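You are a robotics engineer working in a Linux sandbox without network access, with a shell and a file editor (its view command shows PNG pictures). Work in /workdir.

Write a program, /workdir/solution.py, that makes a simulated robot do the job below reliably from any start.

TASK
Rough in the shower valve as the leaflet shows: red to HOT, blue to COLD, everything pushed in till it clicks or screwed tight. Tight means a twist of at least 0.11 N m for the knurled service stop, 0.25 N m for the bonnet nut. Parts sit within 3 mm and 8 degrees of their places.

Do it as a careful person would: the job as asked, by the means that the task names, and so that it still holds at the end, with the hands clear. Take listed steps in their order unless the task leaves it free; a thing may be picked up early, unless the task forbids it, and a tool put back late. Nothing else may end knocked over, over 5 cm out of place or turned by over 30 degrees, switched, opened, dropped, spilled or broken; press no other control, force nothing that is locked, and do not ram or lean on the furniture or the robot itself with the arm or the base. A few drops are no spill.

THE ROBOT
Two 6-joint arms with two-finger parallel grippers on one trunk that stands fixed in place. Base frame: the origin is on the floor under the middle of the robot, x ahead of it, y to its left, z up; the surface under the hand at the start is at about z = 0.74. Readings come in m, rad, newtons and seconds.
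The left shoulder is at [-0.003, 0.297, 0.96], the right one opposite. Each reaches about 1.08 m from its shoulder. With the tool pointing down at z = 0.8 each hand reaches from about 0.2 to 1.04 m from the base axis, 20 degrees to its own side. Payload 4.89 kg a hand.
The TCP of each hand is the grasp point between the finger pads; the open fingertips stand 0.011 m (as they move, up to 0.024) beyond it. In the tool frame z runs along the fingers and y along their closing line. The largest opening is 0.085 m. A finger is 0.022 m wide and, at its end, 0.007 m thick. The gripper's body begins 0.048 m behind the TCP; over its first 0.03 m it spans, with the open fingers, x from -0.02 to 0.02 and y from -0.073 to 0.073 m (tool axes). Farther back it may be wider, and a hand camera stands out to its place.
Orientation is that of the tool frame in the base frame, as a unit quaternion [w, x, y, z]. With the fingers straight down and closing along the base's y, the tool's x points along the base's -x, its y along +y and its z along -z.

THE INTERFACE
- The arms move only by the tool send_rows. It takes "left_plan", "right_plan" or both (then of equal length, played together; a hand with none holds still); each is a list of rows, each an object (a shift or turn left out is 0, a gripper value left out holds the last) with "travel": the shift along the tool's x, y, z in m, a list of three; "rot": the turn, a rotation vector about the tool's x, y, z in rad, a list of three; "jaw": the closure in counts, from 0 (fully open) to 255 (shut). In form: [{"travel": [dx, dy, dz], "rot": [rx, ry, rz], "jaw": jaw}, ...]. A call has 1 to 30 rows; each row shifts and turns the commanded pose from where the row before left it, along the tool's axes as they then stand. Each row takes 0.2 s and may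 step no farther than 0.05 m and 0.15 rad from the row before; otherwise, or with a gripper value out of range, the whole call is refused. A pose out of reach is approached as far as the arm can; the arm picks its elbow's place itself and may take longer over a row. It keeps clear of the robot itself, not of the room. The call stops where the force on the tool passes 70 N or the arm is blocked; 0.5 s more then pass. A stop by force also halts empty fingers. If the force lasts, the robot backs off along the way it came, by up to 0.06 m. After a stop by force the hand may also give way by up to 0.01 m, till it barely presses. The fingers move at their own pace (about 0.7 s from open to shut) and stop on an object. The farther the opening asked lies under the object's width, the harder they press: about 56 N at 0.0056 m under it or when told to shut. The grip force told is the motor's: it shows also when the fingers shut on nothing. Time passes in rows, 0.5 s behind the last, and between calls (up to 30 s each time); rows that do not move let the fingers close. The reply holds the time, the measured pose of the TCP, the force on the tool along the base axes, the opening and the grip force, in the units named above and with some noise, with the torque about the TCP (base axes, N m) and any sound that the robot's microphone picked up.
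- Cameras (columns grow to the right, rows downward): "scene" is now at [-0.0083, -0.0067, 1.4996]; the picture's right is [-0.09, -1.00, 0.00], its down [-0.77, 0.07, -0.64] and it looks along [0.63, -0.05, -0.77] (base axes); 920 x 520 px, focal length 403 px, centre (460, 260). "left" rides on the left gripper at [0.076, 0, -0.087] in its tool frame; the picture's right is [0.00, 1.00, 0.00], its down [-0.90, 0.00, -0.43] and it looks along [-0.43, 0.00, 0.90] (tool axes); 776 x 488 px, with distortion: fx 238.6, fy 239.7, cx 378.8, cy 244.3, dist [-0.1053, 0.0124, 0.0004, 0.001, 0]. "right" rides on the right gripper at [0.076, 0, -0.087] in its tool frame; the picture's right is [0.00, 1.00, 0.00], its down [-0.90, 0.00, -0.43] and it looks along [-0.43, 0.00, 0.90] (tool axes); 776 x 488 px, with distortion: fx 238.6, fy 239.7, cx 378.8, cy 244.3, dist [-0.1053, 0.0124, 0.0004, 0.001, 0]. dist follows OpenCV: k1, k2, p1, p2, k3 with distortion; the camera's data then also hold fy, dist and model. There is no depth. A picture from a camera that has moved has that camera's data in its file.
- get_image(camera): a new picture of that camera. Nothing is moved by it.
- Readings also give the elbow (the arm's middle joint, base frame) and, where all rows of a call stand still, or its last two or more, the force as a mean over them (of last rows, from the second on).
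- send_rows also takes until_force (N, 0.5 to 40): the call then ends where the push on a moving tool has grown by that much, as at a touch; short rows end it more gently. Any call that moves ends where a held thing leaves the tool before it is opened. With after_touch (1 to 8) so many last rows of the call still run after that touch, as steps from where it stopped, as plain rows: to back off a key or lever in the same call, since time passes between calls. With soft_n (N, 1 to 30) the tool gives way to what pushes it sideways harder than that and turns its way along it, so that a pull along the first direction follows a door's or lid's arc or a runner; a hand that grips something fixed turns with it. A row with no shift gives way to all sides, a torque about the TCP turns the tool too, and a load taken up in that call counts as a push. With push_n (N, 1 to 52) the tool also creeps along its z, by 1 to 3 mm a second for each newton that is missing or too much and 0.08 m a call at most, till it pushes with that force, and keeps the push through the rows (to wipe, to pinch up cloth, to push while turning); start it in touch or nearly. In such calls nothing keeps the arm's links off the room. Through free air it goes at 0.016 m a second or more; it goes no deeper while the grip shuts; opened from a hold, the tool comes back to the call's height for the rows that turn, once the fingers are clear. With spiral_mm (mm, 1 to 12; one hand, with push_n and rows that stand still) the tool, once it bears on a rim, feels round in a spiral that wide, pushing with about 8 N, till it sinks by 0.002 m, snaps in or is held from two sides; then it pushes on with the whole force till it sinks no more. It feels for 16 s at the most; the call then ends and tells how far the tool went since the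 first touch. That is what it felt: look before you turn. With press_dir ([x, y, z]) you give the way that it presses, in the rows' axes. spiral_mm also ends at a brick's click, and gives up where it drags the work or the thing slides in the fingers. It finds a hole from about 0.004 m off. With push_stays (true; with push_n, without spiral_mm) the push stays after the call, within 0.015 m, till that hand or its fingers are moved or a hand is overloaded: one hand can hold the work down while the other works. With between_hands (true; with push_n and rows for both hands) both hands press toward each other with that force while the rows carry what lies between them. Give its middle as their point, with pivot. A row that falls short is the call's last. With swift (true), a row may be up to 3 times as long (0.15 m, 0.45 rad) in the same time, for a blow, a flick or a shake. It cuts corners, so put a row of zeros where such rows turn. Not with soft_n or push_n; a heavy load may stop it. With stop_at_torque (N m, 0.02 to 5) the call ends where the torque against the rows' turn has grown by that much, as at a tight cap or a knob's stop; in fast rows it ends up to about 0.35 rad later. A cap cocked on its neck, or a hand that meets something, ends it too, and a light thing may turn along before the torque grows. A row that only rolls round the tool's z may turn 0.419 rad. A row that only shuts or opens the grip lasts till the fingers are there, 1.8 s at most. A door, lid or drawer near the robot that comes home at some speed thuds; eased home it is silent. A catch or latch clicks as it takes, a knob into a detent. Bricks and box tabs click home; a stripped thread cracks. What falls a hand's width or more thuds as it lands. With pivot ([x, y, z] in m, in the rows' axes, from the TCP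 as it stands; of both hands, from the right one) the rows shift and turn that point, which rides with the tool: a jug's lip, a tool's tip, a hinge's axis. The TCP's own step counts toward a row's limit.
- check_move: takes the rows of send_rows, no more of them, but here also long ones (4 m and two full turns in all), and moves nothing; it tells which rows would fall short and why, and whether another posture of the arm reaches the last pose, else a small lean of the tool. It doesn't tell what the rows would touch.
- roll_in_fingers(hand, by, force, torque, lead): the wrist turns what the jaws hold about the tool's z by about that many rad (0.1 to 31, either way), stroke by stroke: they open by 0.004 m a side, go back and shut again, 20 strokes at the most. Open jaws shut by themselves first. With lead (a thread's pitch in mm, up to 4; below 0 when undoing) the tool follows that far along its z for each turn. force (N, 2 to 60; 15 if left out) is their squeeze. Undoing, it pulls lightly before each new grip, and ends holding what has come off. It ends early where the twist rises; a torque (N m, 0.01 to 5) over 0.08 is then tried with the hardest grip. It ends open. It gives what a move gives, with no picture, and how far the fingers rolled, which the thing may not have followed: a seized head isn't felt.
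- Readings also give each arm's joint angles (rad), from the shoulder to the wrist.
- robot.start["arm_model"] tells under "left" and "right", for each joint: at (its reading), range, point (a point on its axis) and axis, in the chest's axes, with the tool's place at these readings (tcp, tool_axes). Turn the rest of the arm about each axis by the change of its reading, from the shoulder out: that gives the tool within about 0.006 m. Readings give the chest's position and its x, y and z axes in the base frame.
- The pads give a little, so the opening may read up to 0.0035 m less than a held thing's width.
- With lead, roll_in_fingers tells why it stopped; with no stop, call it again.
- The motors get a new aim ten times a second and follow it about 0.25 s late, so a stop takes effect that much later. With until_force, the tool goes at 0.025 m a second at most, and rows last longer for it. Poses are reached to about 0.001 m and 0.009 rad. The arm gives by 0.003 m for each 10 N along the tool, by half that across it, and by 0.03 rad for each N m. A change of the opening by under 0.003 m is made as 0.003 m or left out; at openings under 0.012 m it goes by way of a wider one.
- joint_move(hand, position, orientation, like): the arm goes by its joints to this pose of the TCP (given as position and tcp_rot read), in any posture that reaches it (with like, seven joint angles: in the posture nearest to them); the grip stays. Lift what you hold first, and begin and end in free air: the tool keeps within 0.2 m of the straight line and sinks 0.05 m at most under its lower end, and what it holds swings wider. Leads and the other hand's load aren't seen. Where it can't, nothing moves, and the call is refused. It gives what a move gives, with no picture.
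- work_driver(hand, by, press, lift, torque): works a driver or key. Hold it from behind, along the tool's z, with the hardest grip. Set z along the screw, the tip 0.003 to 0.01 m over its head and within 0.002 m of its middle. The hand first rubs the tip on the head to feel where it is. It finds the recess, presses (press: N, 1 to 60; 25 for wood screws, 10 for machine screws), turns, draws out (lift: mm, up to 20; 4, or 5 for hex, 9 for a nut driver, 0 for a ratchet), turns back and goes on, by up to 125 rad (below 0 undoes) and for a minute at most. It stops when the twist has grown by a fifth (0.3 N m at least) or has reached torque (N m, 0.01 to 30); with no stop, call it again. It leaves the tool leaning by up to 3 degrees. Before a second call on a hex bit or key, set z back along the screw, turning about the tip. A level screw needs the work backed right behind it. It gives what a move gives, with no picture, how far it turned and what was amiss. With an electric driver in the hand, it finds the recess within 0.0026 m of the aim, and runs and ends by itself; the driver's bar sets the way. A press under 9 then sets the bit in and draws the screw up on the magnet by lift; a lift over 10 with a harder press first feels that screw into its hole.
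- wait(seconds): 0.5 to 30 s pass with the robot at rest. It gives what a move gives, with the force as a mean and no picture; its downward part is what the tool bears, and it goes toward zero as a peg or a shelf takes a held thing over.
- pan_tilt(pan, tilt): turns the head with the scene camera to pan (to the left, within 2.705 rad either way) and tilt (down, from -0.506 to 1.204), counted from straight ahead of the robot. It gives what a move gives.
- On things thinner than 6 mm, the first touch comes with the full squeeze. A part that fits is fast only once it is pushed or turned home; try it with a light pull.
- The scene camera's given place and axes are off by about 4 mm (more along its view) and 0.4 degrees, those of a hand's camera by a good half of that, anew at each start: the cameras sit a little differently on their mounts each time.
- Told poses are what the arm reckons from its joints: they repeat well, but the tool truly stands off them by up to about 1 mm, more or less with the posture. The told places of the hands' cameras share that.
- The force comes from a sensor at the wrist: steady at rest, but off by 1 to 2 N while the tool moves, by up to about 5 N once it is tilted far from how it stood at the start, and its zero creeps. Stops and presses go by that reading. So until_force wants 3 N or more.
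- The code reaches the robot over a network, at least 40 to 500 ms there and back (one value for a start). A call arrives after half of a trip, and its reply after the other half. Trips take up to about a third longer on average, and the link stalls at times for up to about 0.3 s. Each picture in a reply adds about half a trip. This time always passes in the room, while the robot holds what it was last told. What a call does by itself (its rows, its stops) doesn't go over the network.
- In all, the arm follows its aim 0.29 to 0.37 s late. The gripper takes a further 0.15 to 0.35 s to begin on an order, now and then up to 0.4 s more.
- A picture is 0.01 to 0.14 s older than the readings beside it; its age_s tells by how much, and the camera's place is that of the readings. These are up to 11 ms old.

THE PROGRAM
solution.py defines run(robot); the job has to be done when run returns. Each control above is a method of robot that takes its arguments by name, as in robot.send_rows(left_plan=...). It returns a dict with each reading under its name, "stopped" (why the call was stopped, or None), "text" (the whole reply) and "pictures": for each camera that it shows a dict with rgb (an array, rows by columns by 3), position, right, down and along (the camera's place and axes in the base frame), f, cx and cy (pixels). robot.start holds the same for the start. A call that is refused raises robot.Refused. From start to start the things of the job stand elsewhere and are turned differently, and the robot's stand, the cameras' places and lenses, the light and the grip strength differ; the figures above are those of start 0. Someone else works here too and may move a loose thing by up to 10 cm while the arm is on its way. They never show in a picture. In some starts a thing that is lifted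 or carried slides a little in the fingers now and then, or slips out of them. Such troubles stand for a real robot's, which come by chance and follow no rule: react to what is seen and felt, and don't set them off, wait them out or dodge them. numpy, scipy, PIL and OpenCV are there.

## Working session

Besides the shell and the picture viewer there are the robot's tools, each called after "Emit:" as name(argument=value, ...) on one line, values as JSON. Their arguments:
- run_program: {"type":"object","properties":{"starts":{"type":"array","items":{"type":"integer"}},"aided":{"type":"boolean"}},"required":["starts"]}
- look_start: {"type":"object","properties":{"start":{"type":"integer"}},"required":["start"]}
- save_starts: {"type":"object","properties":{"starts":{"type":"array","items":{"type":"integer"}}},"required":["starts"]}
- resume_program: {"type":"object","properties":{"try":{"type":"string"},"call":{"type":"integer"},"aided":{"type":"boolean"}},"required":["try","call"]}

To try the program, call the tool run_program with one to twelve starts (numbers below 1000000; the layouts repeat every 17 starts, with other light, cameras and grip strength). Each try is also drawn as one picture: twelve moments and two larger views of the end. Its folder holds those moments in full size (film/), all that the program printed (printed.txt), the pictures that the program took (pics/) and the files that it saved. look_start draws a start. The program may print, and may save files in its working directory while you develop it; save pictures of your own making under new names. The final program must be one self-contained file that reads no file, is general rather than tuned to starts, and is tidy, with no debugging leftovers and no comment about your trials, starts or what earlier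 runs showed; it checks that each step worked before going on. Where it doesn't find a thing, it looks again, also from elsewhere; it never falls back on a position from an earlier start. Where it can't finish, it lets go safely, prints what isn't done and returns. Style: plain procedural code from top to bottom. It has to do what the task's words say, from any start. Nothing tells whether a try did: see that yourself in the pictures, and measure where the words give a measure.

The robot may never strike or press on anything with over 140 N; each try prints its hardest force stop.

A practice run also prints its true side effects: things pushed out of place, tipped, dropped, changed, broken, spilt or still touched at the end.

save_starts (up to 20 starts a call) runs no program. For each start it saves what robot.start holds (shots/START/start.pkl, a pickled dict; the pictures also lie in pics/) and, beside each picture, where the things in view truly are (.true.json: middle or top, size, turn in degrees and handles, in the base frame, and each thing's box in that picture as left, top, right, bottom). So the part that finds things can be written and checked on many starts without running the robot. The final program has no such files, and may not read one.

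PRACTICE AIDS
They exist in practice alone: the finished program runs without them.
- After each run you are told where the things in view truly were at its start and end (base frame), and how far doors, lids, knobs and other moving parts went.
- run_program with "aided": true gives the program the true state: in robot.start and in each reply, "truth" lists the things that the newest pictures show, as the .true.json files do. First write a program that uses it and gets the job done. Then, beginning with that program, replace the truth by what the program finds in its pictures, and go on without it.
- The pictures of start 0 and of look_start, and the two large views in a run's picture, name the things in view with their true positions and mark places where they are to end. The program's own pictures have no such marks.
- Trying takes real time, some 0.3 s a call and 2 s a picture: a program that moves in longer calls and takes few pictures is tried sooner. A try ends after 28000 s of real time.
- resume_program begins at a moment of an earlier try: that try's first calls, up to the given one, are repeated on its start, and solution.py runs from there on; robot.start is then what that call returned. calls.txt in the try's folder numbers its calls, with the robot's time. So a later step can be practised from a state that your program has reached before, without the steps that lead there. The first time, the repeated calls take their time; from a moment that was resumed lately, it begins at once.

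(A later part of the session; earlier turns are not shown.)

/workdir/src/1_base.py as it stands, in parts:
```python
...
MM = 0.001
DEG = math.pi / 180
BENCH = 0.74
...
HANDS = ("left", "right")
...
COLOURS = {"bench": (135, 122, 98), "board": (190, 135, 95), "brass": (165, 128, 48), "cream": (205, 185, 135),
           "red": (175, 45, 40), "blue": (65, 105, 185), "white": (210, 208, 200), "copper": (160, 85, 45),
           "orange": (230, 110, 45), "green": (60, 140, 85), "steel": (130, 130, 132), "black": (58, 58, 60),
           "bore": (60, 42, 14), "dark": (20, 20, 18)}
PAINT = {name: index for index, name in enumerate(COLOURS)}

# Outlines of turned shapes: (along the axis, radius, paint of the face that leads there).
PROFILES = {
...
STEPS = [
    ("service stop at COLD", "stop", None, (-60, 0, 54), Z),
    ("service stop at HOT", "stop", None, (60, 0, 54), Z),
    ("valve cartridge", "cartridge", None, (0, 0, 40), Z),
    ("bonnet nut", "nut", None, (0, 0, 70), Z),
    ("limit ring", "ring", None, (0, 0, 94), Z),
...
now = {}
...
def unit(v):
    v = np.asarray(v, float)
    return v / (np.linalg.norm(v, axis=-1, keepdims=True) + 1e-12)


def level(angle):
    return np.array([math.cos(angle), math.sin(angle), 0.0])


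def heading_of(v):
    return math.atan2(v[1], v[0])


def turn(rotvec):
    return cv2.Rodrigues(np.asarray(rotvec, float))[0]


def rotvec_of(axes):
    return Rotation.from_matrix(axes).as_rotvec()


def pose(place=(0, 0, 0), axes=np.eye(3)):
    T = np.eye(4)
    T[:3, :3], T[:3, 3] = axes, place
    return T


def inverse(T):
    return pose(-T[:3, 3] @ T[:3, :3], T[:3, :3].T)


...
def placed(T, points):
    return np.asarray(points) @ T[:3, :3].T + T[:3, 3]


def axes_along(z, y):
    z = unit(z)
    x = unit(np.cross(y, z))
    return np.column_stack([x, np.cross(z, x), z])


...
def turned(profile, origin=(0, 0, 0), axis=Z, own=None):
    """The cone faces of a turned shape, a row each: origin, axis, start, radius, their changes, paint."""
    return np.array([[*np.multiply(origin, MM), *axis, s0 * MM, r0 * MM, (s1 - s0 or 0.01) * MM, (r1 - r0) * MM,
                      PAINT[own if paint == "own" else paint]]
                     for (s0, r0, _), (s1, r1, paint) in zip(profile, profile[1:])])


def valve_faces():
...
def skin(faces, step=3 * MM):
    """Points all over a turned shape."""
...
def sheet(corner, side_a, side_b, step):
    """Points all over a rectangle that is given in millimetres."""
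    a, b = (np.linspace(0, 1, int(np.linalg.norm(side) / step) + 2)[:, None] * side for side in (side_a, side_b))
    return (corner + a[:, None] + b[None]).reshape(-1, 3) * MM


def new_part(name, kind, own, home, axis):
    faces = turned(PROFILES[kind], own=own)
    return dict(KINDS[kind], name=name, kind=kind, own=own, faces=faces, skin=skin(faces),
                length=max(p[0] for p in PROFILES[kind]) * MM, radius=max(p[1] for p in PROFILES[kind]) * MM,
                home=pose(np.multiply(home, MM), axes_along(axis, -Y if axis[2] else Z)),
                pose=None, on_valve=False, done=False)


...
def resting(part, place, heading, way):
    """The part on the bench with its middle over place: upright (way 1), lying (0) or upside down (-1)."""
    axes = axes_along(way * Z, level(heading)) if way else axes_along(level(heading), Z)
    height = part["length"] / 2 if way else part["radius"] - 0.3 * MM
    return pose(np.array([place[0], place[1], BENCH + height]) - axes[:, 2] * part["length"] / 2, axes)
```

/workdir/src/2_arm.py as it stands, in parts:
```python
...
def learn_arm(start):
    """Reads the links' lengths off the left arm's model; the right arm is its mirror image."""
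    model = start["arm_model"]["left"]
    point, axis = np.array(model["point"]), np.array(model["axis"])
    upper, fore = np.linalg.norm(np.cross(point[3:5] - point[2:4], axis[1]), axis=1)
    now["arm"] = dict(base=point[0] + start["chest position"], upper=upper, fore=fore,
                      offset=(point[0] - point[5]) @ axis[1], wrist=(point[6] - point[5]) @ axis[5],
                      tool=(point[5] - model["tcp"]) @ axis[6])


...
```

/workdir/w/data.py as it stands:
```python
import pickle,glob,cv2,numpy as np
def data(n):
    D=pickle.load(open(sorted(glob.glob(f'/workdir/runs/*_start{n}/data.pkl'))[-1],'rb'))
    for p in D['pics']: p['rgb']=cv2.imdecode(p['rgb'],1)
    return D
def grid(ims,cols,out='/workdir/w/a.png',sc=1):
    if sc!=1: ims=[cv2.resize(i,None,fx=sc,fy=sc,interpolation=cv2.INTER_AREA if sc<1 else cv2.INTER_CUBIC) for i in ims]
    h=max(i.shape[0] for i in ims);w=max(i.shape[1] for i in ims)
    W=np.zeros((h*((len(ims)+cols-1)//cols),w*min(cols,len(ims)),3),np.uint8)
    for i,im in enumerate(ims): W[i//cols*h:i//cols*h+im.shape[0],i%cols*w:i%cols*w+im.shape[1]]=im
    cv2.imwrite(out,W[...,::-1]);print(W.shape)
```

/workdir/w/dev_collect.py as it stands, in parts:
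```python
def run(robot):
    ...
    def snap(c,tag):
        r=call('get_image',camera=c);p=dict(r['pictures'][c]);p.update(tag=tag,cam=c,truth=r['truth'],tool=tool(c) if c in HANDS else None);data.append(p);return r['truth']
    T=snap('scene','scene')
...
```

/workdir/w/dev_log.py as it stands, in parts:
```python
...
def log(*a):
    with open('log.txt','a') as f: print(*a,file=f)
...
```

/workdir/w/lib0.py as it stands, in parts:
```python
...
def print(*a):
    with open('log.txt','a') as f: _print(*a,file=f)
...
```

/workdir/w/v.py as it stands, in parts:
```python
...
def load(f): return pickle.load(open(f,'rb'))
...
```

View /workdir/w/a.png

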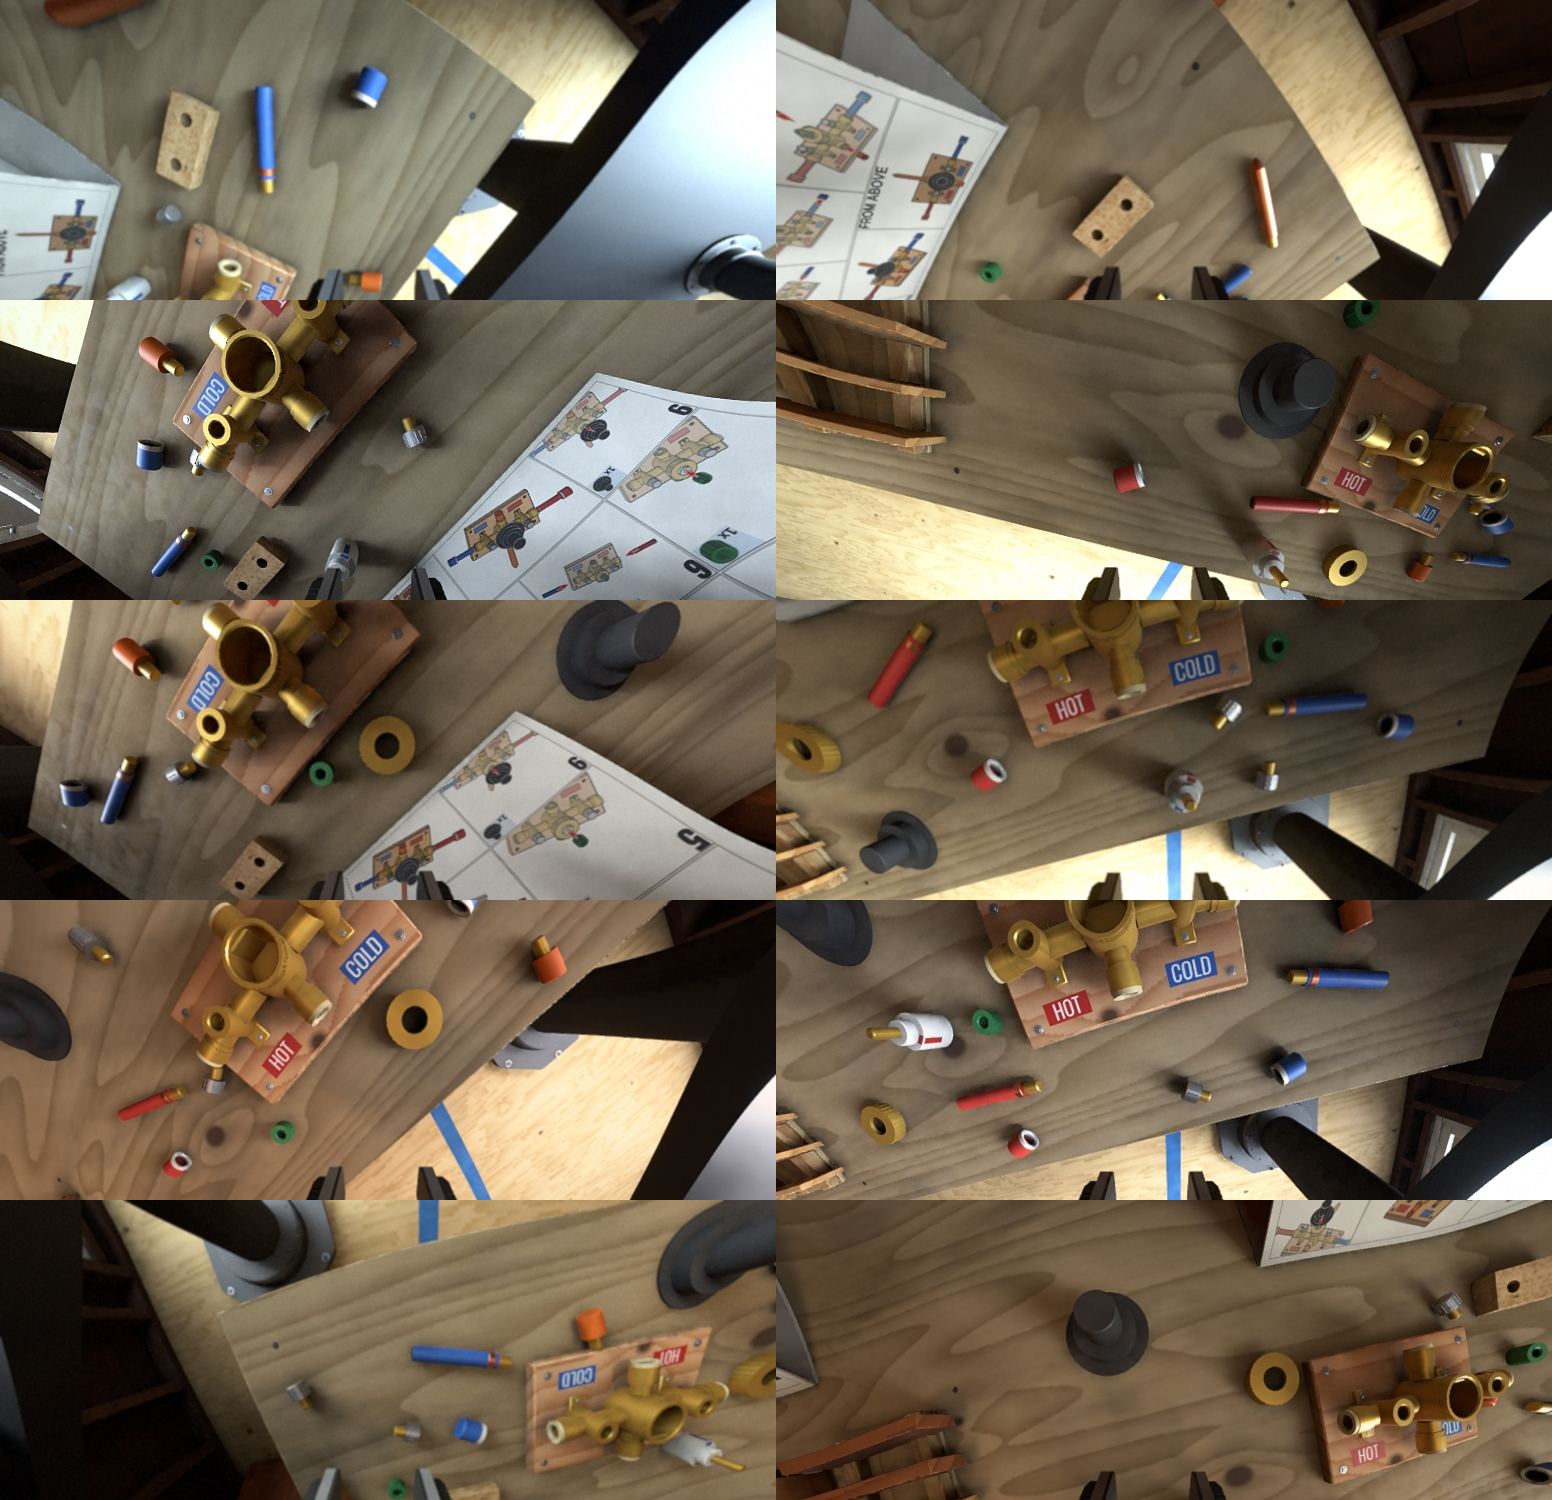

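```bash
cd /workdir && cat > src/4_see.py <<'EOF'


# ---------------------------------------------------------------- pictures and the fitting of edges

def picture(camera):
    shown = call("get_image", camera=camera)["pictures"][camera]
    axes = np.column_stack([shown["right"], shown["down"], shown["along"]])
    return dict(camera=camera, rgb=shown["rgb"].astype(np.float32), told=pose(shown["position"], axes),
                focal=np.array([shown["f"], shown.get("fy", shown["f"])]), centre=np.array([shown["cx"], shown["cy"]]),
                dist=np.array(shown.get("dist", np.zeros(5)), float))


def eye_of(pic):
    return pic["told"] @ now["mount"][pic["camera"]]


def project(pic, points, eye=None):
    p = placed(inverse(eye_of(pic) if eye is None else eye), points)
    x, y = np.moveaxis(p[..., :2] / np.maximum(p[..., 2:], 1e-3), -1, 0)
    k1, k2, p1, p2, k3 = pic["dist"]
    r2 = np.minimum(x * x + y * y, 5)
    radial = 1 + r2 * (k1 + r2 * (k2 + r2 * k3)) + 2 * p1 * np.clip(y, -3, 3) + 2 * p2 * np.clip(x, -3, 3)
    return np.stack([x * radial + p2 * r2, y * radial + p1 * r2], -1) * pic["focal"] + pic["centre"]


def at_height(pic, pixels, height):
    """Where the rays through these pixels meet a level plane; very far off if they miss it."""
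    plain = ((np.asarray(pixels, float) - pic["centre"]) / pic["focal"]).reshape(-1, 1, 2)
    xy = cv2.undistortPoints(plain, np.eye(3), pic["dist"])[:, 0]
    eye = eye_of(pic)
    rays = np.column_stack([xy, np.ones(len(xy))]) @ eye[:3, :3].T
    return eye[:3, 3] + rays * (height - eye[2, 3]) / np.minimum(rays[:, 2:], -1e-3)


def in_view(pic, pixels, margin=3, past_fingers=True):
    rows, columns = pic["rgb"].shape[:2]
    u, v = pixels[..., 0], pixels[..., 1]
    inside = (u > margin) & (u < columns - 1 - margin) & (v > margin) & (v < rows - 1 - margin)
    if past_fingers and pic["camera"] in HANDS:
        x, y = np.moveaxis((pixels - pic["centre"]) / pic["focal"], -1, 0)
        inside &= (y < 0.09) | (abs(x) > 0.55 + y)
    return inside


def sample(image, pixels):
    return cv2.remap(image, pixels.astype(np.float32), None, cv2.INTER_LINEAR)


def tone(rgb):
    """Brightness, redness and yellowness, on which light and colour casts act as mere shifts."""
    r, g, b = np.moveaxis(np.log(np.asarray(rgb, np.float32) + 8), -1, 0)
    return np.stack([(r + g + b) / 3, r - g, g - b], -1)


def cast(faces, eye, rays):
    """For each unit ray from eye, the face that it meets first (-1 for none) and how far off that is."""
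    w, axis = eye - faces[:, :3], faces[:, 3:6]
    s0, r0, ds, dr = faces[:, 6:10].T
    along, slope = (w * axis).sum(1), rays @ axis.T
    m = r0 * ds + (along - s0) * dr
    a = ds ** 2 * (1 - slope ** 2) - (dr * slope) ** 2
    b = ds ** 2 * (rays @ w.T - along * slope) - m * dr * slope
    c = ds ** 2 * ((w * w).sum(1) - along ** 2) - m * m
    with np.errstate(all="ignore"):
        root = np.sqrt(b * b - a * c)
        t = np.stack([(-b - root) / a, (-b + root) / a])
        share = (along + t * slope - s0) / ds
        t = np.where((share >= 0) & (share <= 1) & (t > 0), t, 9).min(0)
    return np.where(t.min(1) < 9, t.argmin(1), -1), t.min(1)


def outline(faces, eye, ground, step):
    """Points on a turned shape's visible edges, the directions across them and the paints on either side."""
    points, tangents = [], []
    for face in faces:
        origin, axis = face[:3], face[3:6]
        s0, r0, ds, dr = face[6:10]
        along = (eye - origin) @ axis
        aside = eye - origin - along * axis
        e1, e2 = unit(aside), np.cross(axis, unit(aside))
        if r0 + dr > 2 * MM:
            a = np.linspace(0, 2 * math.pi, int(2 * math.pi * (r0 + dr) / step), endpoint=False)[:, None]
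            points.append(origin + (s0 + ds) * axis + (r0 + dr) * (np.cos(a) * e1 + np.sin(a) * e2))
            tangents.append(np.cos(a) * e2 - np.sin(a) * e1)
        cosine = (r0 + (along - s0) * dr / ds) / (np.linalg.norm(aside) + 1e-9)
        if abs(ds) > step and abs(cosine) < 1:
            k = np.arange(step / 2, abs(ds), step)[:, None] / abs(ds)
            for sine in np.array([1, -1]) * math.sqrt(1 - cosine ** 2):
                out = cosine * e1 + sine * e2
                points.append(origin + (s0 + k * ds) * axis + (r0 + k * dr) * out)
                tangents.append(0 * k + unit(ds * axis + dr * out))
    points = np.vstack(points)
    sight = points - eye
    across = unit(np.cross(np.vstack(tangents), sight))
    (face_a, far_a), (face_b, far_b) = (cast(faces, eye, unit(sight + by * across)) for by in (-1e-4, 1e-4))
    keep = (face_a != face_b) & (abs(np.minimum(far_a, far_b) - np.linalg.norm(sight, axis=1)) < 4 * MM)
    paints = np.append(faces[:, 10], PAINT[ground]).astype(int)
    sides = [paints[cast(faces, eye, unit(sight + by * across)[keep])[0]] for by in (-7e-4, 7e-4)]
    return np.column_stack([points[keep], across[keep], *sides])


def rim(x0, x1, y0, y1, z, inner, outer):
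    """Edge points, as outline gives them, round a level rectangle in millimetres."""
    rows = [(x, y, z, 0, way, 0) for y, way in ((y0, -1), (y1, 1)) for x in np.arange(x0 + 2, x1 - 1, 2)]
    rows += [(x, y, z, way, 0, 0) for x, way in ((x0, -1), (x1, 1)) for y in np.arange(y0 + 2, y1 - 1, 2)]
    return np.array([(*row, PAINT[inner], PAINT[outer]) for row in rows]) * (MM, MM, MM, 1, 1, 1, 1, 1)


def find_edges(pic, T, edges, reach, past_fingers=True):
    """Looks across each expected edge for its change of colour.

    Gives the model points that were found, their pixels, the edges' normals, and how many were looked for.
    """
    weight = np.array([0.35, 1, 0.8])
    change = (TONE[edges[:, 7].astype(int)] - TONE[edges[:, 6].astype(int)]) * weight
    keep = in_view(pic, project(pic, placed(T, edges[:, :3])), reach + 3, past_fingers) & change.any(1)
    edges, change = edges[keep], change[keep]
    if not len(edges):
        return np.zeros((0, 3)), np.zeros((0, 2)), np.zeros((0, 2)), 0
    points, across = placed(T, edges[:, :3]), edges[:, 3:6] @ T[:3, :3].T
    pixels = project(pic, points)
    along = unit(project(pic, points + 1e-4 * unit(np.cross(across, points - eye_of(pic)[:3, 3]))) - pixels)
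    normal = project(pic, points + 1e-4 * across) - pixels
    normal = unit(normal - along * (normal * along).sum(1, keepdims=True))
    offsets = np.arange(-reach - 2, reach + 2.1, 0.5)
    line = pixels[:, None] + offsets[:, None] * normal[:, None]
    colours = sum(sample(pic["rgb"], line + k * along[:, None]) for k in (-1, 0, 1)) / 3
    shade = (tone(colours) * weight * unit(change)[:, None]).sum(2)
    rise = (shade[:, 6:] - shade[:, :-6]) * (1 - 0.3 * (offsets[3:-3] / reach) ** 2)
    each, best = np.arange(len(edges)), rise[:, 1:-1].argmax(1) + 1
    around = best[:, None] + np.arange(-1, 7)
    step = colours[each, best + 6] - colours[each, best]
    slope = np.maximum((np.diff(colours, axis=1)[each[:, None], around] * step[:, None]).sum(2), 0) ** 3 + 1e-9
    offset = (slope * (offsets[around] + 0.25)).sum(1) / slope.sum(1)
    found = rise[each, best] > np.maximum(0.04, 0.2 * np.linalg.norm(change, axis=1))
    return edges[found, :3], (pixels + offset[:, None] * normal)[found], normal[found], len(edges)


def fit_edges(pics, edges_from, model, spread, reaches, past_fingers=True):
    """Fits the numbers x of model(x) = (pose of the thing, change of the camera's mount) to the pictures.

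    Each number is expected within its spread of zero. Gives model(x) and the share of edges that match.
    """
    def misses(x):
        T, mount = model(x * spread)
        return np.concatenate([((project(pic, placed(T, points), eye_of(pic) @ mount) - pixels) * normals).sum(1)
                               for pic, (points, pixels, normals, _) in zip(pics, found)] + [x] * 4)

    x = np.zeros(len(spread))
    for reach in reaches:
        T, mount = model(x * spread)
        moved = [dict(pic, told=eye_of(pic) @ mount @ inverse(now["mount"][pic["camera"]])) for pic in pics]
        found = [find_edges(pic, T, edges_from((inverse(T) @ eye_of(pic))[:3, 3]), reach, past_fingers) for pic in moved]
        x = least_squares(misses, x, loss="cauchy", f_scale=reach / 4, max_nfev=15).x
    matching = (abs(misses(x)[:-4 * len(x)]) < 1).sum()
    return *model(x * spread), matching / max(30, sum(count for *_, count in found))


def fit_valve(pics, V):
    """The valve's pose and the change of the camera's mount that explain several views of it."""
    faces = valve_faces()
    flat = np.vstack([rim(37.5, 82.5, 36, 56, 18, "red", "board"), rim(-82.5, -37.5, 36, 56, 18, "blue", "board")])

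    def edges_from(eye):
        return np.vstack([outline(faces, eye, "board", 1.5 * MM), flat[cast(faces, eye, unit(flat[:, :3] - eye))[0] < 0]])

    def model(x):
        return V @ pose(x[:3], turn(x[3] * Z)), pose(x[4:7], turn(x[7:]))

    spread = np.array([0.02, 0.02, 0.0015, 0.1] + [0.003] * 3 + [0.004] * 3)
    return fit_edges(pics, edges_from, model, spread, (9, 6, 4, 3, 2))
EOF
python - <<'EOF'
s=open('/workdir/src/1_base.py').read()
s=s.replace('PAINT = {name: index for index, name in enumerate(COLOURS)}\n','''PAINT = {name: index for index, name in enumerate(COLOURS)}
_l=np.log(np.array(list(COLOURS.values()))+8.0);TONE=np.c_[_l.mean(1),_l[:,0]-_l[:,1],_l[:,1]-_l[:,2]];TONE-=TONE[0]
''')
open('/workdir/src/1_base.py','w').write(s)
EOF
cat > w/off.py <<'EOF'
import sys,pickle,glob,time,os
exec(''.join(open(f).read() for f in sorted(glob.glob('/workdir/src/*.py'))))
from data import data,grid
np.set_printoptions(suppress=True,precision=2,linewidth=170)
def topic(p):
    global call
    call=lambda *a,**k:{'pictures':{p['cam']:p}}
    q=picture(p['cam']);q.update(tag=p['tag'],truth=p['truth'],tool=p['tool']);return q
def setup(n,cal=True):
    D=data(n);now.clear()
    now.update(mount={c:np.eye(4) for c in('left','right','scene')},parts=[new_part(*s) for s in STEPS],things={},valve={h:D['V'] for h in('left','right','scene')})
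    now['valve skin']=np.vstack([skin(valve_faces()),sheet((-110,-70,18),(220,0,0),(0,140,0),4)])
    if cal:
        for h,(V,M) in pickle.load(open('/workdir/w/cals.pkl','rb'))[n].items(): now['valve'][h]=V;now['mount'][h]=M
    return D,[topic(p) for p in D['pics']]
def crop(pic,points,c,half,n=300):
    e=eye_of(pic);A=axes_along(c-e[:3,3],e[:3,1]);g=np.linspace(-half,half,n)
    im=cv2.remap(pic['rgb'],project(pic,c+g[None,:,None]*A[:,0]+g[:,None,None]*A[:,1]).astype(np.float32),None,cv2.INTER_CUBIC).clip(0,255).astype(np.uint8)
    if len(points):
        d=(points-e[:3,3])@A;d=d[:,:2]/d[:,2:]*np.linalg.norm(c-e[:3,3])
        for x,y in np.round((d/half+1)/2*(n-1)).astype(int):
            if 0<=x<n and 0<=y<n: im[y,x]=(0,255,255)
    return im
def true_poses(part,truth):
    out=[]
    for t in truth:
        if (part['name'] if part['kind']!='stop' else 'stop') in t['name']:
            c=np.array(t['centre']);y=t['yaw']*DEG
            if part['kind']=='cartridge': c=c-1.75*MM*level(y+90*DEG)
            out.append(resting(part,c,y+(180 if part['kind']=='stop' else 90 if part['stands'] else -90)*DEG,int(part['stands'])))
    return out
EOF
cat > w/t3.py <<'EOF'
from off import *
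C={}
for n in range(17,33):
    D,pics=setup(n,False);C[n]={}
    for h in HANDS:
        P=[p for p in pics if p['camera']==h and p['tag']=='valve'];t=time.time()
        V,M,q=fit_valve(P,D['V']@pose([0.002,-0.002,0],turn(Z*0.02)));E=inverse(D['V'])@V;C[n][h]=(V,M)
        print(n,h[0],len(P),(V-D['V'])[:3,3]/MM,round(heading_of(E[:,0])/DEG,2),M[:3,3]/MM,rotvec_of(M[:3,:3])/DEG,round(q,2),round(time.time()-t,1))
pickle.dump(C,open('cals.pkl','wb'))
EOF
cd w && python t3.py
```

```text
17 l 3 [-0.8  -0.6   1.23] -0.3 [-2.2  -0.25  3.72] [-0.02  0.07 -0.13] 0.68 1.4
17 r 4 [-0.7  -0.39  0.2 ] 0.01 [-0.2  -0.53 -1.51] [-0.3  -0.14 -0.04] 0.68 1.5
18 l 3 [-0.51 -0.01  0.64] -0.01 [-1.77  2.11  1.59] [ 0.03  0.21 -0.03] 0.7 0.8
18 r 4 [-0.42 -0.09  1.14] 0.1 [ 1.77 -0.2  -2.09] [-0.19  0.05 -0.65] 0.62 1.3
19 l 3 [-0.39  0.11  1.89] -0.18 [-1.37  1.99  3.09] [ 0.17  0.12 -0.04] 0.7 1.2
19 r 4 [-0.9   0.38  0.91] -0.28 [-1.48 -1.25 -2.11] [0.02 0.07 0.02] 0.68 1.6
20 l 4 [ 0.9  -0.4   0.31] 0.05 [-0.81  0.7  -3.47] [ 0.05 -0.01 -0.24] 0.63 1.4
20 r 2 [0.27 0.67 0.07] -0.0 [-1.74  0.57  0.66] [ 0.04 -0.02 -0.  ] 0.69 0.7
21 l 4 [1.01 1.07 1.3 ] -0.05 [-1.36  1.    3.86] [-0.02 -0.09 -0.01] 0.66 1.7
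21 r 4 [-0.61  0.82  0.47] -0.15 [-0.99 -0.38 -3.87] [-0.34 -0.02  0.24] 0.67 1.6
22 l 4 [ 0.46 -0.11  0.66] 0.12 [ 0.15  2.82 -5.34] [-0.06  0.06 -0.05] 0.69 1.6
22 r 4 [0.42 0.12 1.54] 0.11 [ 1.12 -0.23 -5.46] [ 0.19 -0.05 -0.05] 0.73 1.5
23 l 4 [0.43 1.09 0.38] 0.07 [-0.74  1.01 -5.51] [ 0.05  0.04 -0.05] 0.69 1.6
23 r 4 [0.08 0.68 1.01] -0.26 [-0.32 -0.14 -0.83] [-0.13 -0.02  0.49] 0.68 1.6
24 l 4 [-0.55  0.37  0.4 ] 0.08 [-0.88  1.94 -1.26] [-0.01 -0.16 -0.02] 0.69 1.4
24 r 4 [-0.75  1.13  0.12] -0.01 [-0.61 -0.37  1.17] [-0.13 -0.03  0.13] 0.67 1.5
25 l 4 [-0.53 -0.99  0.77] 0.06 [-1.01  1.73  0.87] [ 0.1   0.19 -0.01] 0.71 1.5
25 r 4 [ 0.15 -0.96  1.7 ] -0.6 [-1.63 -2.07  1.39] [-0.33  0.04  0.46] 0.68 1.5
26 l 4 [ 0.12 -0.17  1.22] -0.1 [-0.03 -0.07  0.76] [-0.1  -0.07 -0.02] 0.66 1.9
26 r 4 [-0.33  0.32  0.77] -0.06 [-2.57 -2.21 -1.42] [ 0.   -0.05  0.16] 0.63 1.9
27 l 4 [0.2  0.48 0.27] 0.15 [ 1.04  0.86 -6.41] [-0.04  0.33  0.17] 0.66 2.0
27 r 4 [-0.13 -0.27  0.58] -0.03 [-1.9  -2.56 -2.95] [-0.04  0.11  0.08] 0.67 1.8
28 l 4 [-1.02 -0.49  0.46] -0.16 [1.05 0.33 3.1 ] [-0.03 -0.04 -0.05] 0.68 1.8
28 r 4 [-0.21 -1.32 -0.44] -0.39 [-1.55 -2.25  6.73] [0.03 0.2  0.1 ] 0.69 2.3
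29 l 4 [-0.85 -0.92 -0.04] -0.09 [-2.56  2.2  -0.08] [-0.08  0.15 -0.01] 0.69 2.0
29 r 4 [-0.55  0.21  0.35] -0.28 [-1.68 -2.91 -4.26] [0.02 0.16 0.04] 0.68 2.1
30 l 4 [0.42 1.21 1.8 ] 0.0 [-0.68 -1.16 -0.52] [-0.07  0.14 -0.06] 0.67 2.0
30 r 4 [-0.33  0.41  0.49] 0.16 [ 1.7  -1.66 -1.08] [0.04 0.01 0.02] 0.69 1.7
31 l 4 [ 0.34 -0.65  0.77] 0.15 [-1.75  0.92  0.69] [-0.29  0.01 -0.05] 0.67 1.3
31 r 4 [-0.23 -0.97  0.66] -0.32 [ 0.4  -0.73 -1.26] [-0.21 -0.21  0.42] 0.66 1.4
32 l 4 [-0.44 -0.12  0.46] -0.04 [-1.71 -1.75 -0.07] [-0.01 -0.14  0.06] 0.68 1.5
32 r 4 [ 0.22 -0.3   0.73] 0.08 [-0.57  1.05  3.25] [ 0.01 -0.12  0.03] 0.68 1.5
```

```bash
cd /workdir/w && cat > t4.py <<'EOF'
from off import *
ims=[]
faces=valve_faces();flat = np.vstack([rim(37.5, 82.5, 36, 56, 18, "red", "board"), rim(-82.5, -37.5, 36, 56, 18, "blue", "board")])
for n,k in ((22,1),(28,6)):
    D,pics=setup(n);p=[p for p in pics if p['tag']=='valve'][k];V=now['valve'][p['camera']]
    E=np.vstack([outline(faces,(inverse(V)@eye_of(p))[:3,3],'board',0.001),flat]);E=E[E[:,6]!=E[:,7]]
    ims.append(crop(p,placed(V,E[:,:3]),placed(V,[0,0,0.04]),0.11,760))
grid(ims,2)
# focal test
for n in (22,23,27,28,21):
  D,pics=setup(n)
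  for h in HANDS:
    V=now['valve'][h];P=[p for p in pics if p['camera']==h]
    F=[find_edges(p,V,outline(faces,(inverse(V)@eye_of(p))[:3,3],'board',0.0015),3) for p in P]
    def res(x):
        T=V@pose(x[:3]*MM,turn(x[3]*0.01*Z));M=pose(x[4:7]*MM,turn(x[7:10]*0.01))
        return np.concatenate([((project(dict(p,focal=p['focal']*(1+x[10]/100)),placed(T,a),eye_of(p)@M)-b)*c).sum(1) for p,(a,b,c,_) in zip(P,F)])
    s=least_squares(res,np.zeros(11),loss='cauchy',f_scale=0.5);print(n,h,len(P),s.x,round(np.median(abs(res(np.zeros(11)))),2),round(np.median(abs(s.fun)),2))
EOF
python t4.py
```

```text
(760, 1520, 3)
22 left 9 [-0.04 -0.04 -0.01 -0.12  0.45  0.02  1.91  0.04 -0.3   0.04 -1.17] 0.63 0.58
22 right 17 [ 0.07 -0.07 -0.04 -0.08  0.11 -0.33  0.3  -0.11 -0.13  0.1   0.08] 0.73 0.65
23 left 12 [ 0.05 -0.1  -0.15 -0.02  0.26 -0.21  1.06  0.05 -0.15  0.02 -0.21] 0.7 0.61
23 right 14 [ 0.07 -0.07  0.01  0.43  0.18 -0.15  0.58  0.01 -0.02 -0.44 -0.17] 0.87 0.59
27 left 9 [-0.05 -0.05 -0.05 -0.07  0.48  0.35  1.82  0.29 -0.31 -0.02 -0.93] 0.76 0.66
27 right 17 [ 0.08 -0.11 -0.38  0.1  -0.21 -0.03  0.61  0.05  0.07  0.02  0.05] 0.74 0.65
28 left 12 [-0.08 -0.11 -0.31  0.25  0.21 -0.29  0.33 -0.06 -0.07 -0.27  0.15] 0.91 0.75
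28 right 14 [-0.   -0.03  0.01  0.3  -0.02  0.06 -0.62  0.11  0.1  -0.27  0.63] 0.79 0.63
21 left 12 [-0.13 -0.07 -0.07  0.22  0.11 -0.11  0.28  0.04 -0.05 -0.25  0.08] 0.87 0.72
21 right 14 [ 0.04 -0.05  0.05  0.23 -0.11 -0.17 -0.13 -0.07  0.12 -0.3   0.22] 0.78 0.64
```

View /workdir/w/a.png

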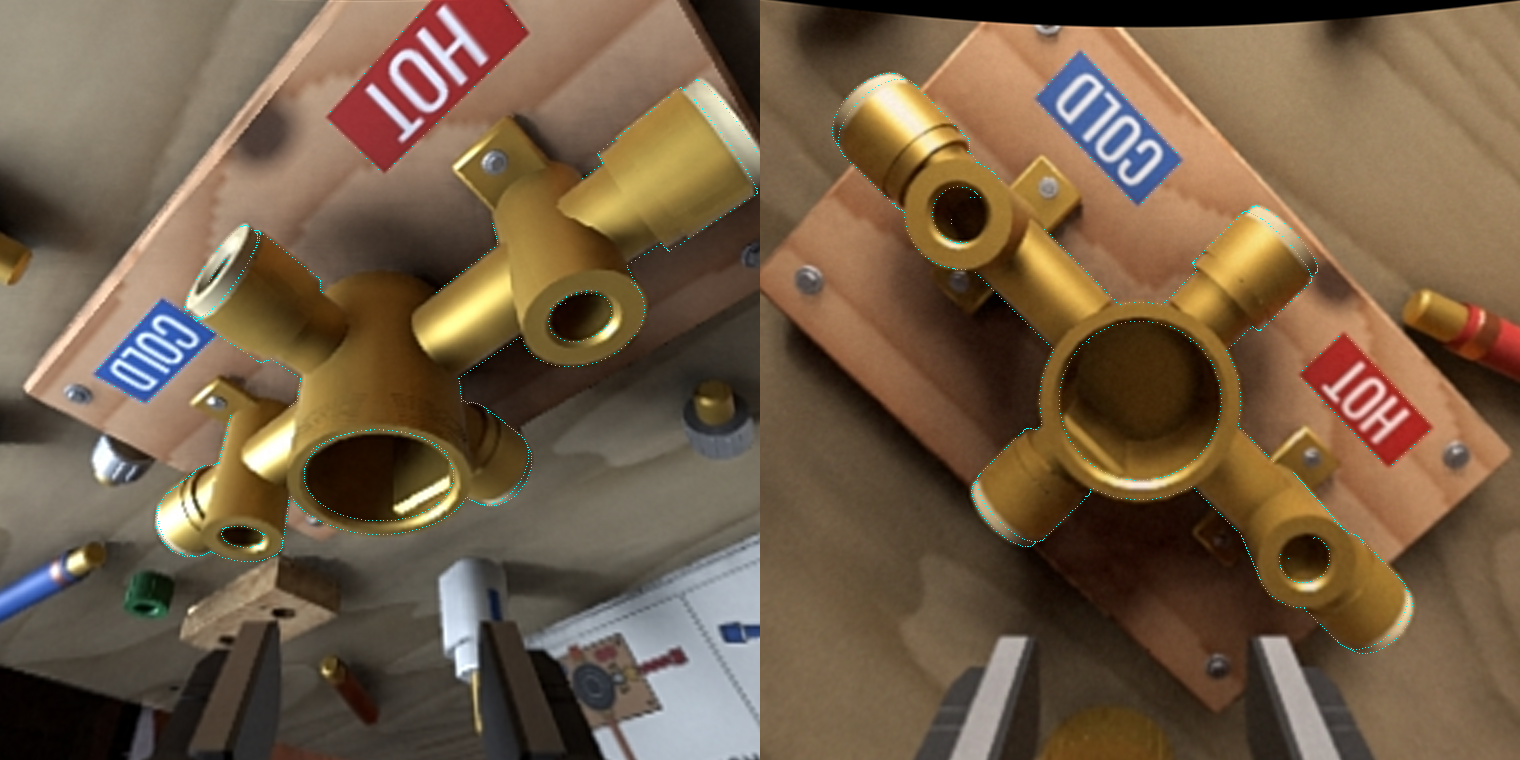

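```bash
cd /workdir/w && cat > t5.py <<'EOF'
import off
from off import *
names='Rc Zc Rci Zci Rb Zb Rbi Zbi Rt Ls Rs Lc Rcr Rpi Lpi Ex Ey Zp Ub l0 l1 m0 m1 zl'.split()
x0=np.array([22.6,77,18.4,75.5,12.5,67,6.4,65.5,10.5,22,13.4,3,12.6,6.5,1.7,102,56,42,60,37.5,82.5,36,56,18])
def mk(x):
    d=dict(zip(names,x));g=lambda s:eval(s,d)
    faces=[turned(g('[(18,Rc,""),(Zc,Rc,"brass"),(Zc,20,"brass"),(Zci,Rci,"brass"),(40,Rci,"bore"),(40,0,"bore")]'))]
    for s in(-1,1): faces.append(turned(g('[(18,Rb,""),(Zb,Rb,"brass"),(Zb,8,"brass"),(Zbi,Rbi,"brass"),(52,Rbi,"bore"),(52,0,"bore")]'),(s*d['Ub'],0,0)))
    for axis,end in((X,'Ex'),(-X,'Ex'),(Y,'Ey'),(-Y,'Ey')):
        d['end']=d[end];faces.append(turned(g('[(20,Rt,""),(end-Ls,Rt,"brass"),(end-Ls,Rs,"brass"),(end-Lc,Rs,"brass"),(end-Lc,Rcr,"brass"),(end,Rcr,"cream"),(end,8.3,"cream"),(end-Lpi,Rpi,"cream"),(end-17,Rpi,"bore"),(end-17,0,"bore")]'),(0,0,d['Zp']),axis))
    return np.vstack(faces),d
def param(F,P):
    w=P[:,None]-F[:,:3];s=(w*F[:,3:6]).sum(2);rv=w-s[...,None]*F[:,3:6];r=np.linalg.norm(rv,axis=2)
    k=np.clip(((s-F[:,6])*F[:,8]+(r-F[:,7])*F[:,9])/(F[:,8]**2+F[:,9]**2),0,1)
    i=np.hypot(s-F[:,6]-k*F[:,8],r-F[:,7]-k*F[:,9]).argmin(1);a=np.arange(len(P));return i,k[a,i],unit(rv[a,i])
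def pts(F,i,k,e): f=F[i];return f[:,:3]+(f[:,6]+k*f[:,8])[:,None]*f[:,3:6]+(f[:,7]+k*f[:,9])[:,None]*e
def lab(P,d,e):
    Q=P/MM;u=e['l0']+(abs(Q[:,0])-d['l0'])/(d['l1']-d['l0'])*(e['l1']-e['l0']);v=e['m0']+(Q[:,1]-d['m0'])/(d['m1']-d['m0'])*(e['m1']-e['m0'])
    return np.c_[np.sign(Q[:,0])*u,v,0*v+e['zl']]*MM
S=[]
for n in range(21,33):
    D,pics=setup(n)
    for h in HANDS: S.append([now['valve'][h],now['mount'][h],[dict(p,rgb=p['rgb'].astype(np.uint8)) for p in pics if p['camera']==h and p['tag']=='valve'],h])
x=x0.copy()
for it in range(4):
    F,d=mk(x);G=[mk(x+0.1*e) for e in np.eye(len(x))];H=np.zeros((len(x),)*2);g=np.zeros(len(x));R=[];back=[]
    flat=np.vstack([rim(d['l0'],d['l1'],d['m0'],d['m1'],d['zl'],'red','board'),rim(-d['l1'],-d['l0'],d['m0'],d['m1'],d['zl'],'blue','board')])
    for s in S:
        V,M,P,h=s;now['mount'][h]=M;r=[];A=[];B=[]
        for p in P:
            p=dict(p,rgb=p['rgb'].astype(np.float32));eye=(inverse(V)@eye_of(p))[:3,3]
            for kind,E in enumerate([outline(F,eye,'board',0.0015),flat[cast(F,eye,unit(flat[:,:3]-eye))[0]<0]]):
                a,b,c,_=find_edges(p,V,E,3)
                if not len(a): continue
                f=lambda a,T=V,M=np.eye(4):((project(p,placed(T,a),eye_of(p)@M)-b)*c).sum(1)
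                r0=f(a);r.append(r0);q=param(F,a)
                A.append(np.array([(f(lab(a,d,e)) if kind else f(a+pts(F2,*q)-pts(F,*q)))-r0 for F2,e in G]).T/0.1)
                B.append(np.array([f(a,V@pose(y[:3]*MM,turn(y[3]*0.01*Z)),pose(y[4:7]*MM,turn(y[7:]*0.01)))-r0 for y in 0.1*np.eye(10)]).T/0.1)
        r=np.concatenate(r);A=np.vstack(A);B=np.vstack(B);w=1/(1+(r/0.8)**2);R.append(r)
        BB=np.linalg.inv(B.T@(w[:,None]*B)+np.eye(10));BA=B.T@(w[:,None]*A);Br=B.T@(w*r)
        H+=A.T@(w[:,None]*A)-BA.T@BB@BA;g+=A.T@(w*r)-BA.T@BB@Br;back.append((BB,BA,Br))
    H[-1,-1]+=1e9;dx=-1.4*np.linalg.solve(H+np.eye(len(x)),g);x+=dx
    for s,(BB,BA,Br) in zip(S,back):
        y=-BB@(1.4*Br+BA@dx);s[0]=s[0]@pose(y[:3]*MM,turn(y[3]*0.01*Z));s[1]=s[1]@pose(y[4:7]*MM,turn(y[7:]*0.01))
    print(np.median(abs(np.concatenate(R))).round(3),'z',np.mean([s[0][2,3]-BENCH for s in S]).round(5),np.std([s[0][2,3]-BENCH for s in S]).round(5),'mount',np.mean([s[1][:3,3] for s in S],0)/MM)
print(dict(zip(names,x.round(2).tolist())))
EOF
python t5.py
```

```text
0.486 z 0.00036 0.00054 mount [-0.69  0.08 -2.18]
0.333 z 0.00018 0.00053 mount [-0.66  0.54 -3.79]
0.329 z -0.00013 0.00054 mount [-0.65  1.26 -6.04]
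0.323 z -0.00041 0.00054 mount [-0.67  1.87 -8.  ]
{'Rc': 23.79, 'Zc': 80.14, 'Rci': 19.35, 'Zci': 79.01, 'Rb': 12.95, 'Zb': 69.23, 'Rbi': 6.79, 'Zbi': 67.63, 'Rt': 10.85, 'Ls': 23.22, 'Rs': 13.73, 'Lc': 4.22, 'Rcr': 13.0, 'Rpi': 7.21, 'Lpi': 1.89, 'Ex': 107.16, 'Ey': 58.84, 'Zp': 42.76, 'Ub': 62.9, 'l0': 39.45, 'l1': 86.34, 'm0': 37.76, 'm1': 58.53, 'zl': 18.0}
```

```bash
cd /workdir/w && sed -i "s/ and p\['tag'\]=='valve'\],h\]/ and np.linalg.norm((eye_of(p)-D['V'])[:3,3])<0.36],h]/; s/-1.4\*np/-1.2*np/; s/1.4\*Br/1.2*Br/; s/range(4):/range(5):/" t5.py && python t5.py
```

```text
0.589 z 0.00077 0.00053 mount [-0.69 -0.41 -0.24]
0.361 z 0.00061 0.00053 mount [-0.67 -0.48 -0.1 ]
0.346 z 0.00058 0.00053 mount [-0.66 -0.51 -0.06]
0.346 z 0.00057 0.00053 mount [-0.66 -0.52 -0.05]
0.347 z 0.00056 0.00053 mount [-0.65 -0.53 -0.04]
{'Rc': 22.51, 'Zc': 77.67, 'Rci': 18.37, 'Zci': 76.4, 'Rb': 12.31, 'Zb': 67.05, 'Rbi': 6.5, 'Zbi': 65.35, 'Rt': 10.35, 'Ls': 22.06, 'Rs': 13.07, 'Lc': 3.95, 'Rcr': 12.46, 'Rpi': 6.7, 'Lpi': 1.89, 'Ex': 102.11, 'Ey': 56.04, 'Zp': 41.64, 'Ub': 59.96, 'l0': 37.61, 'l1': 82.35, 'm0': 35.99, 'm1': 55.79, 'zl': 18.0}
```

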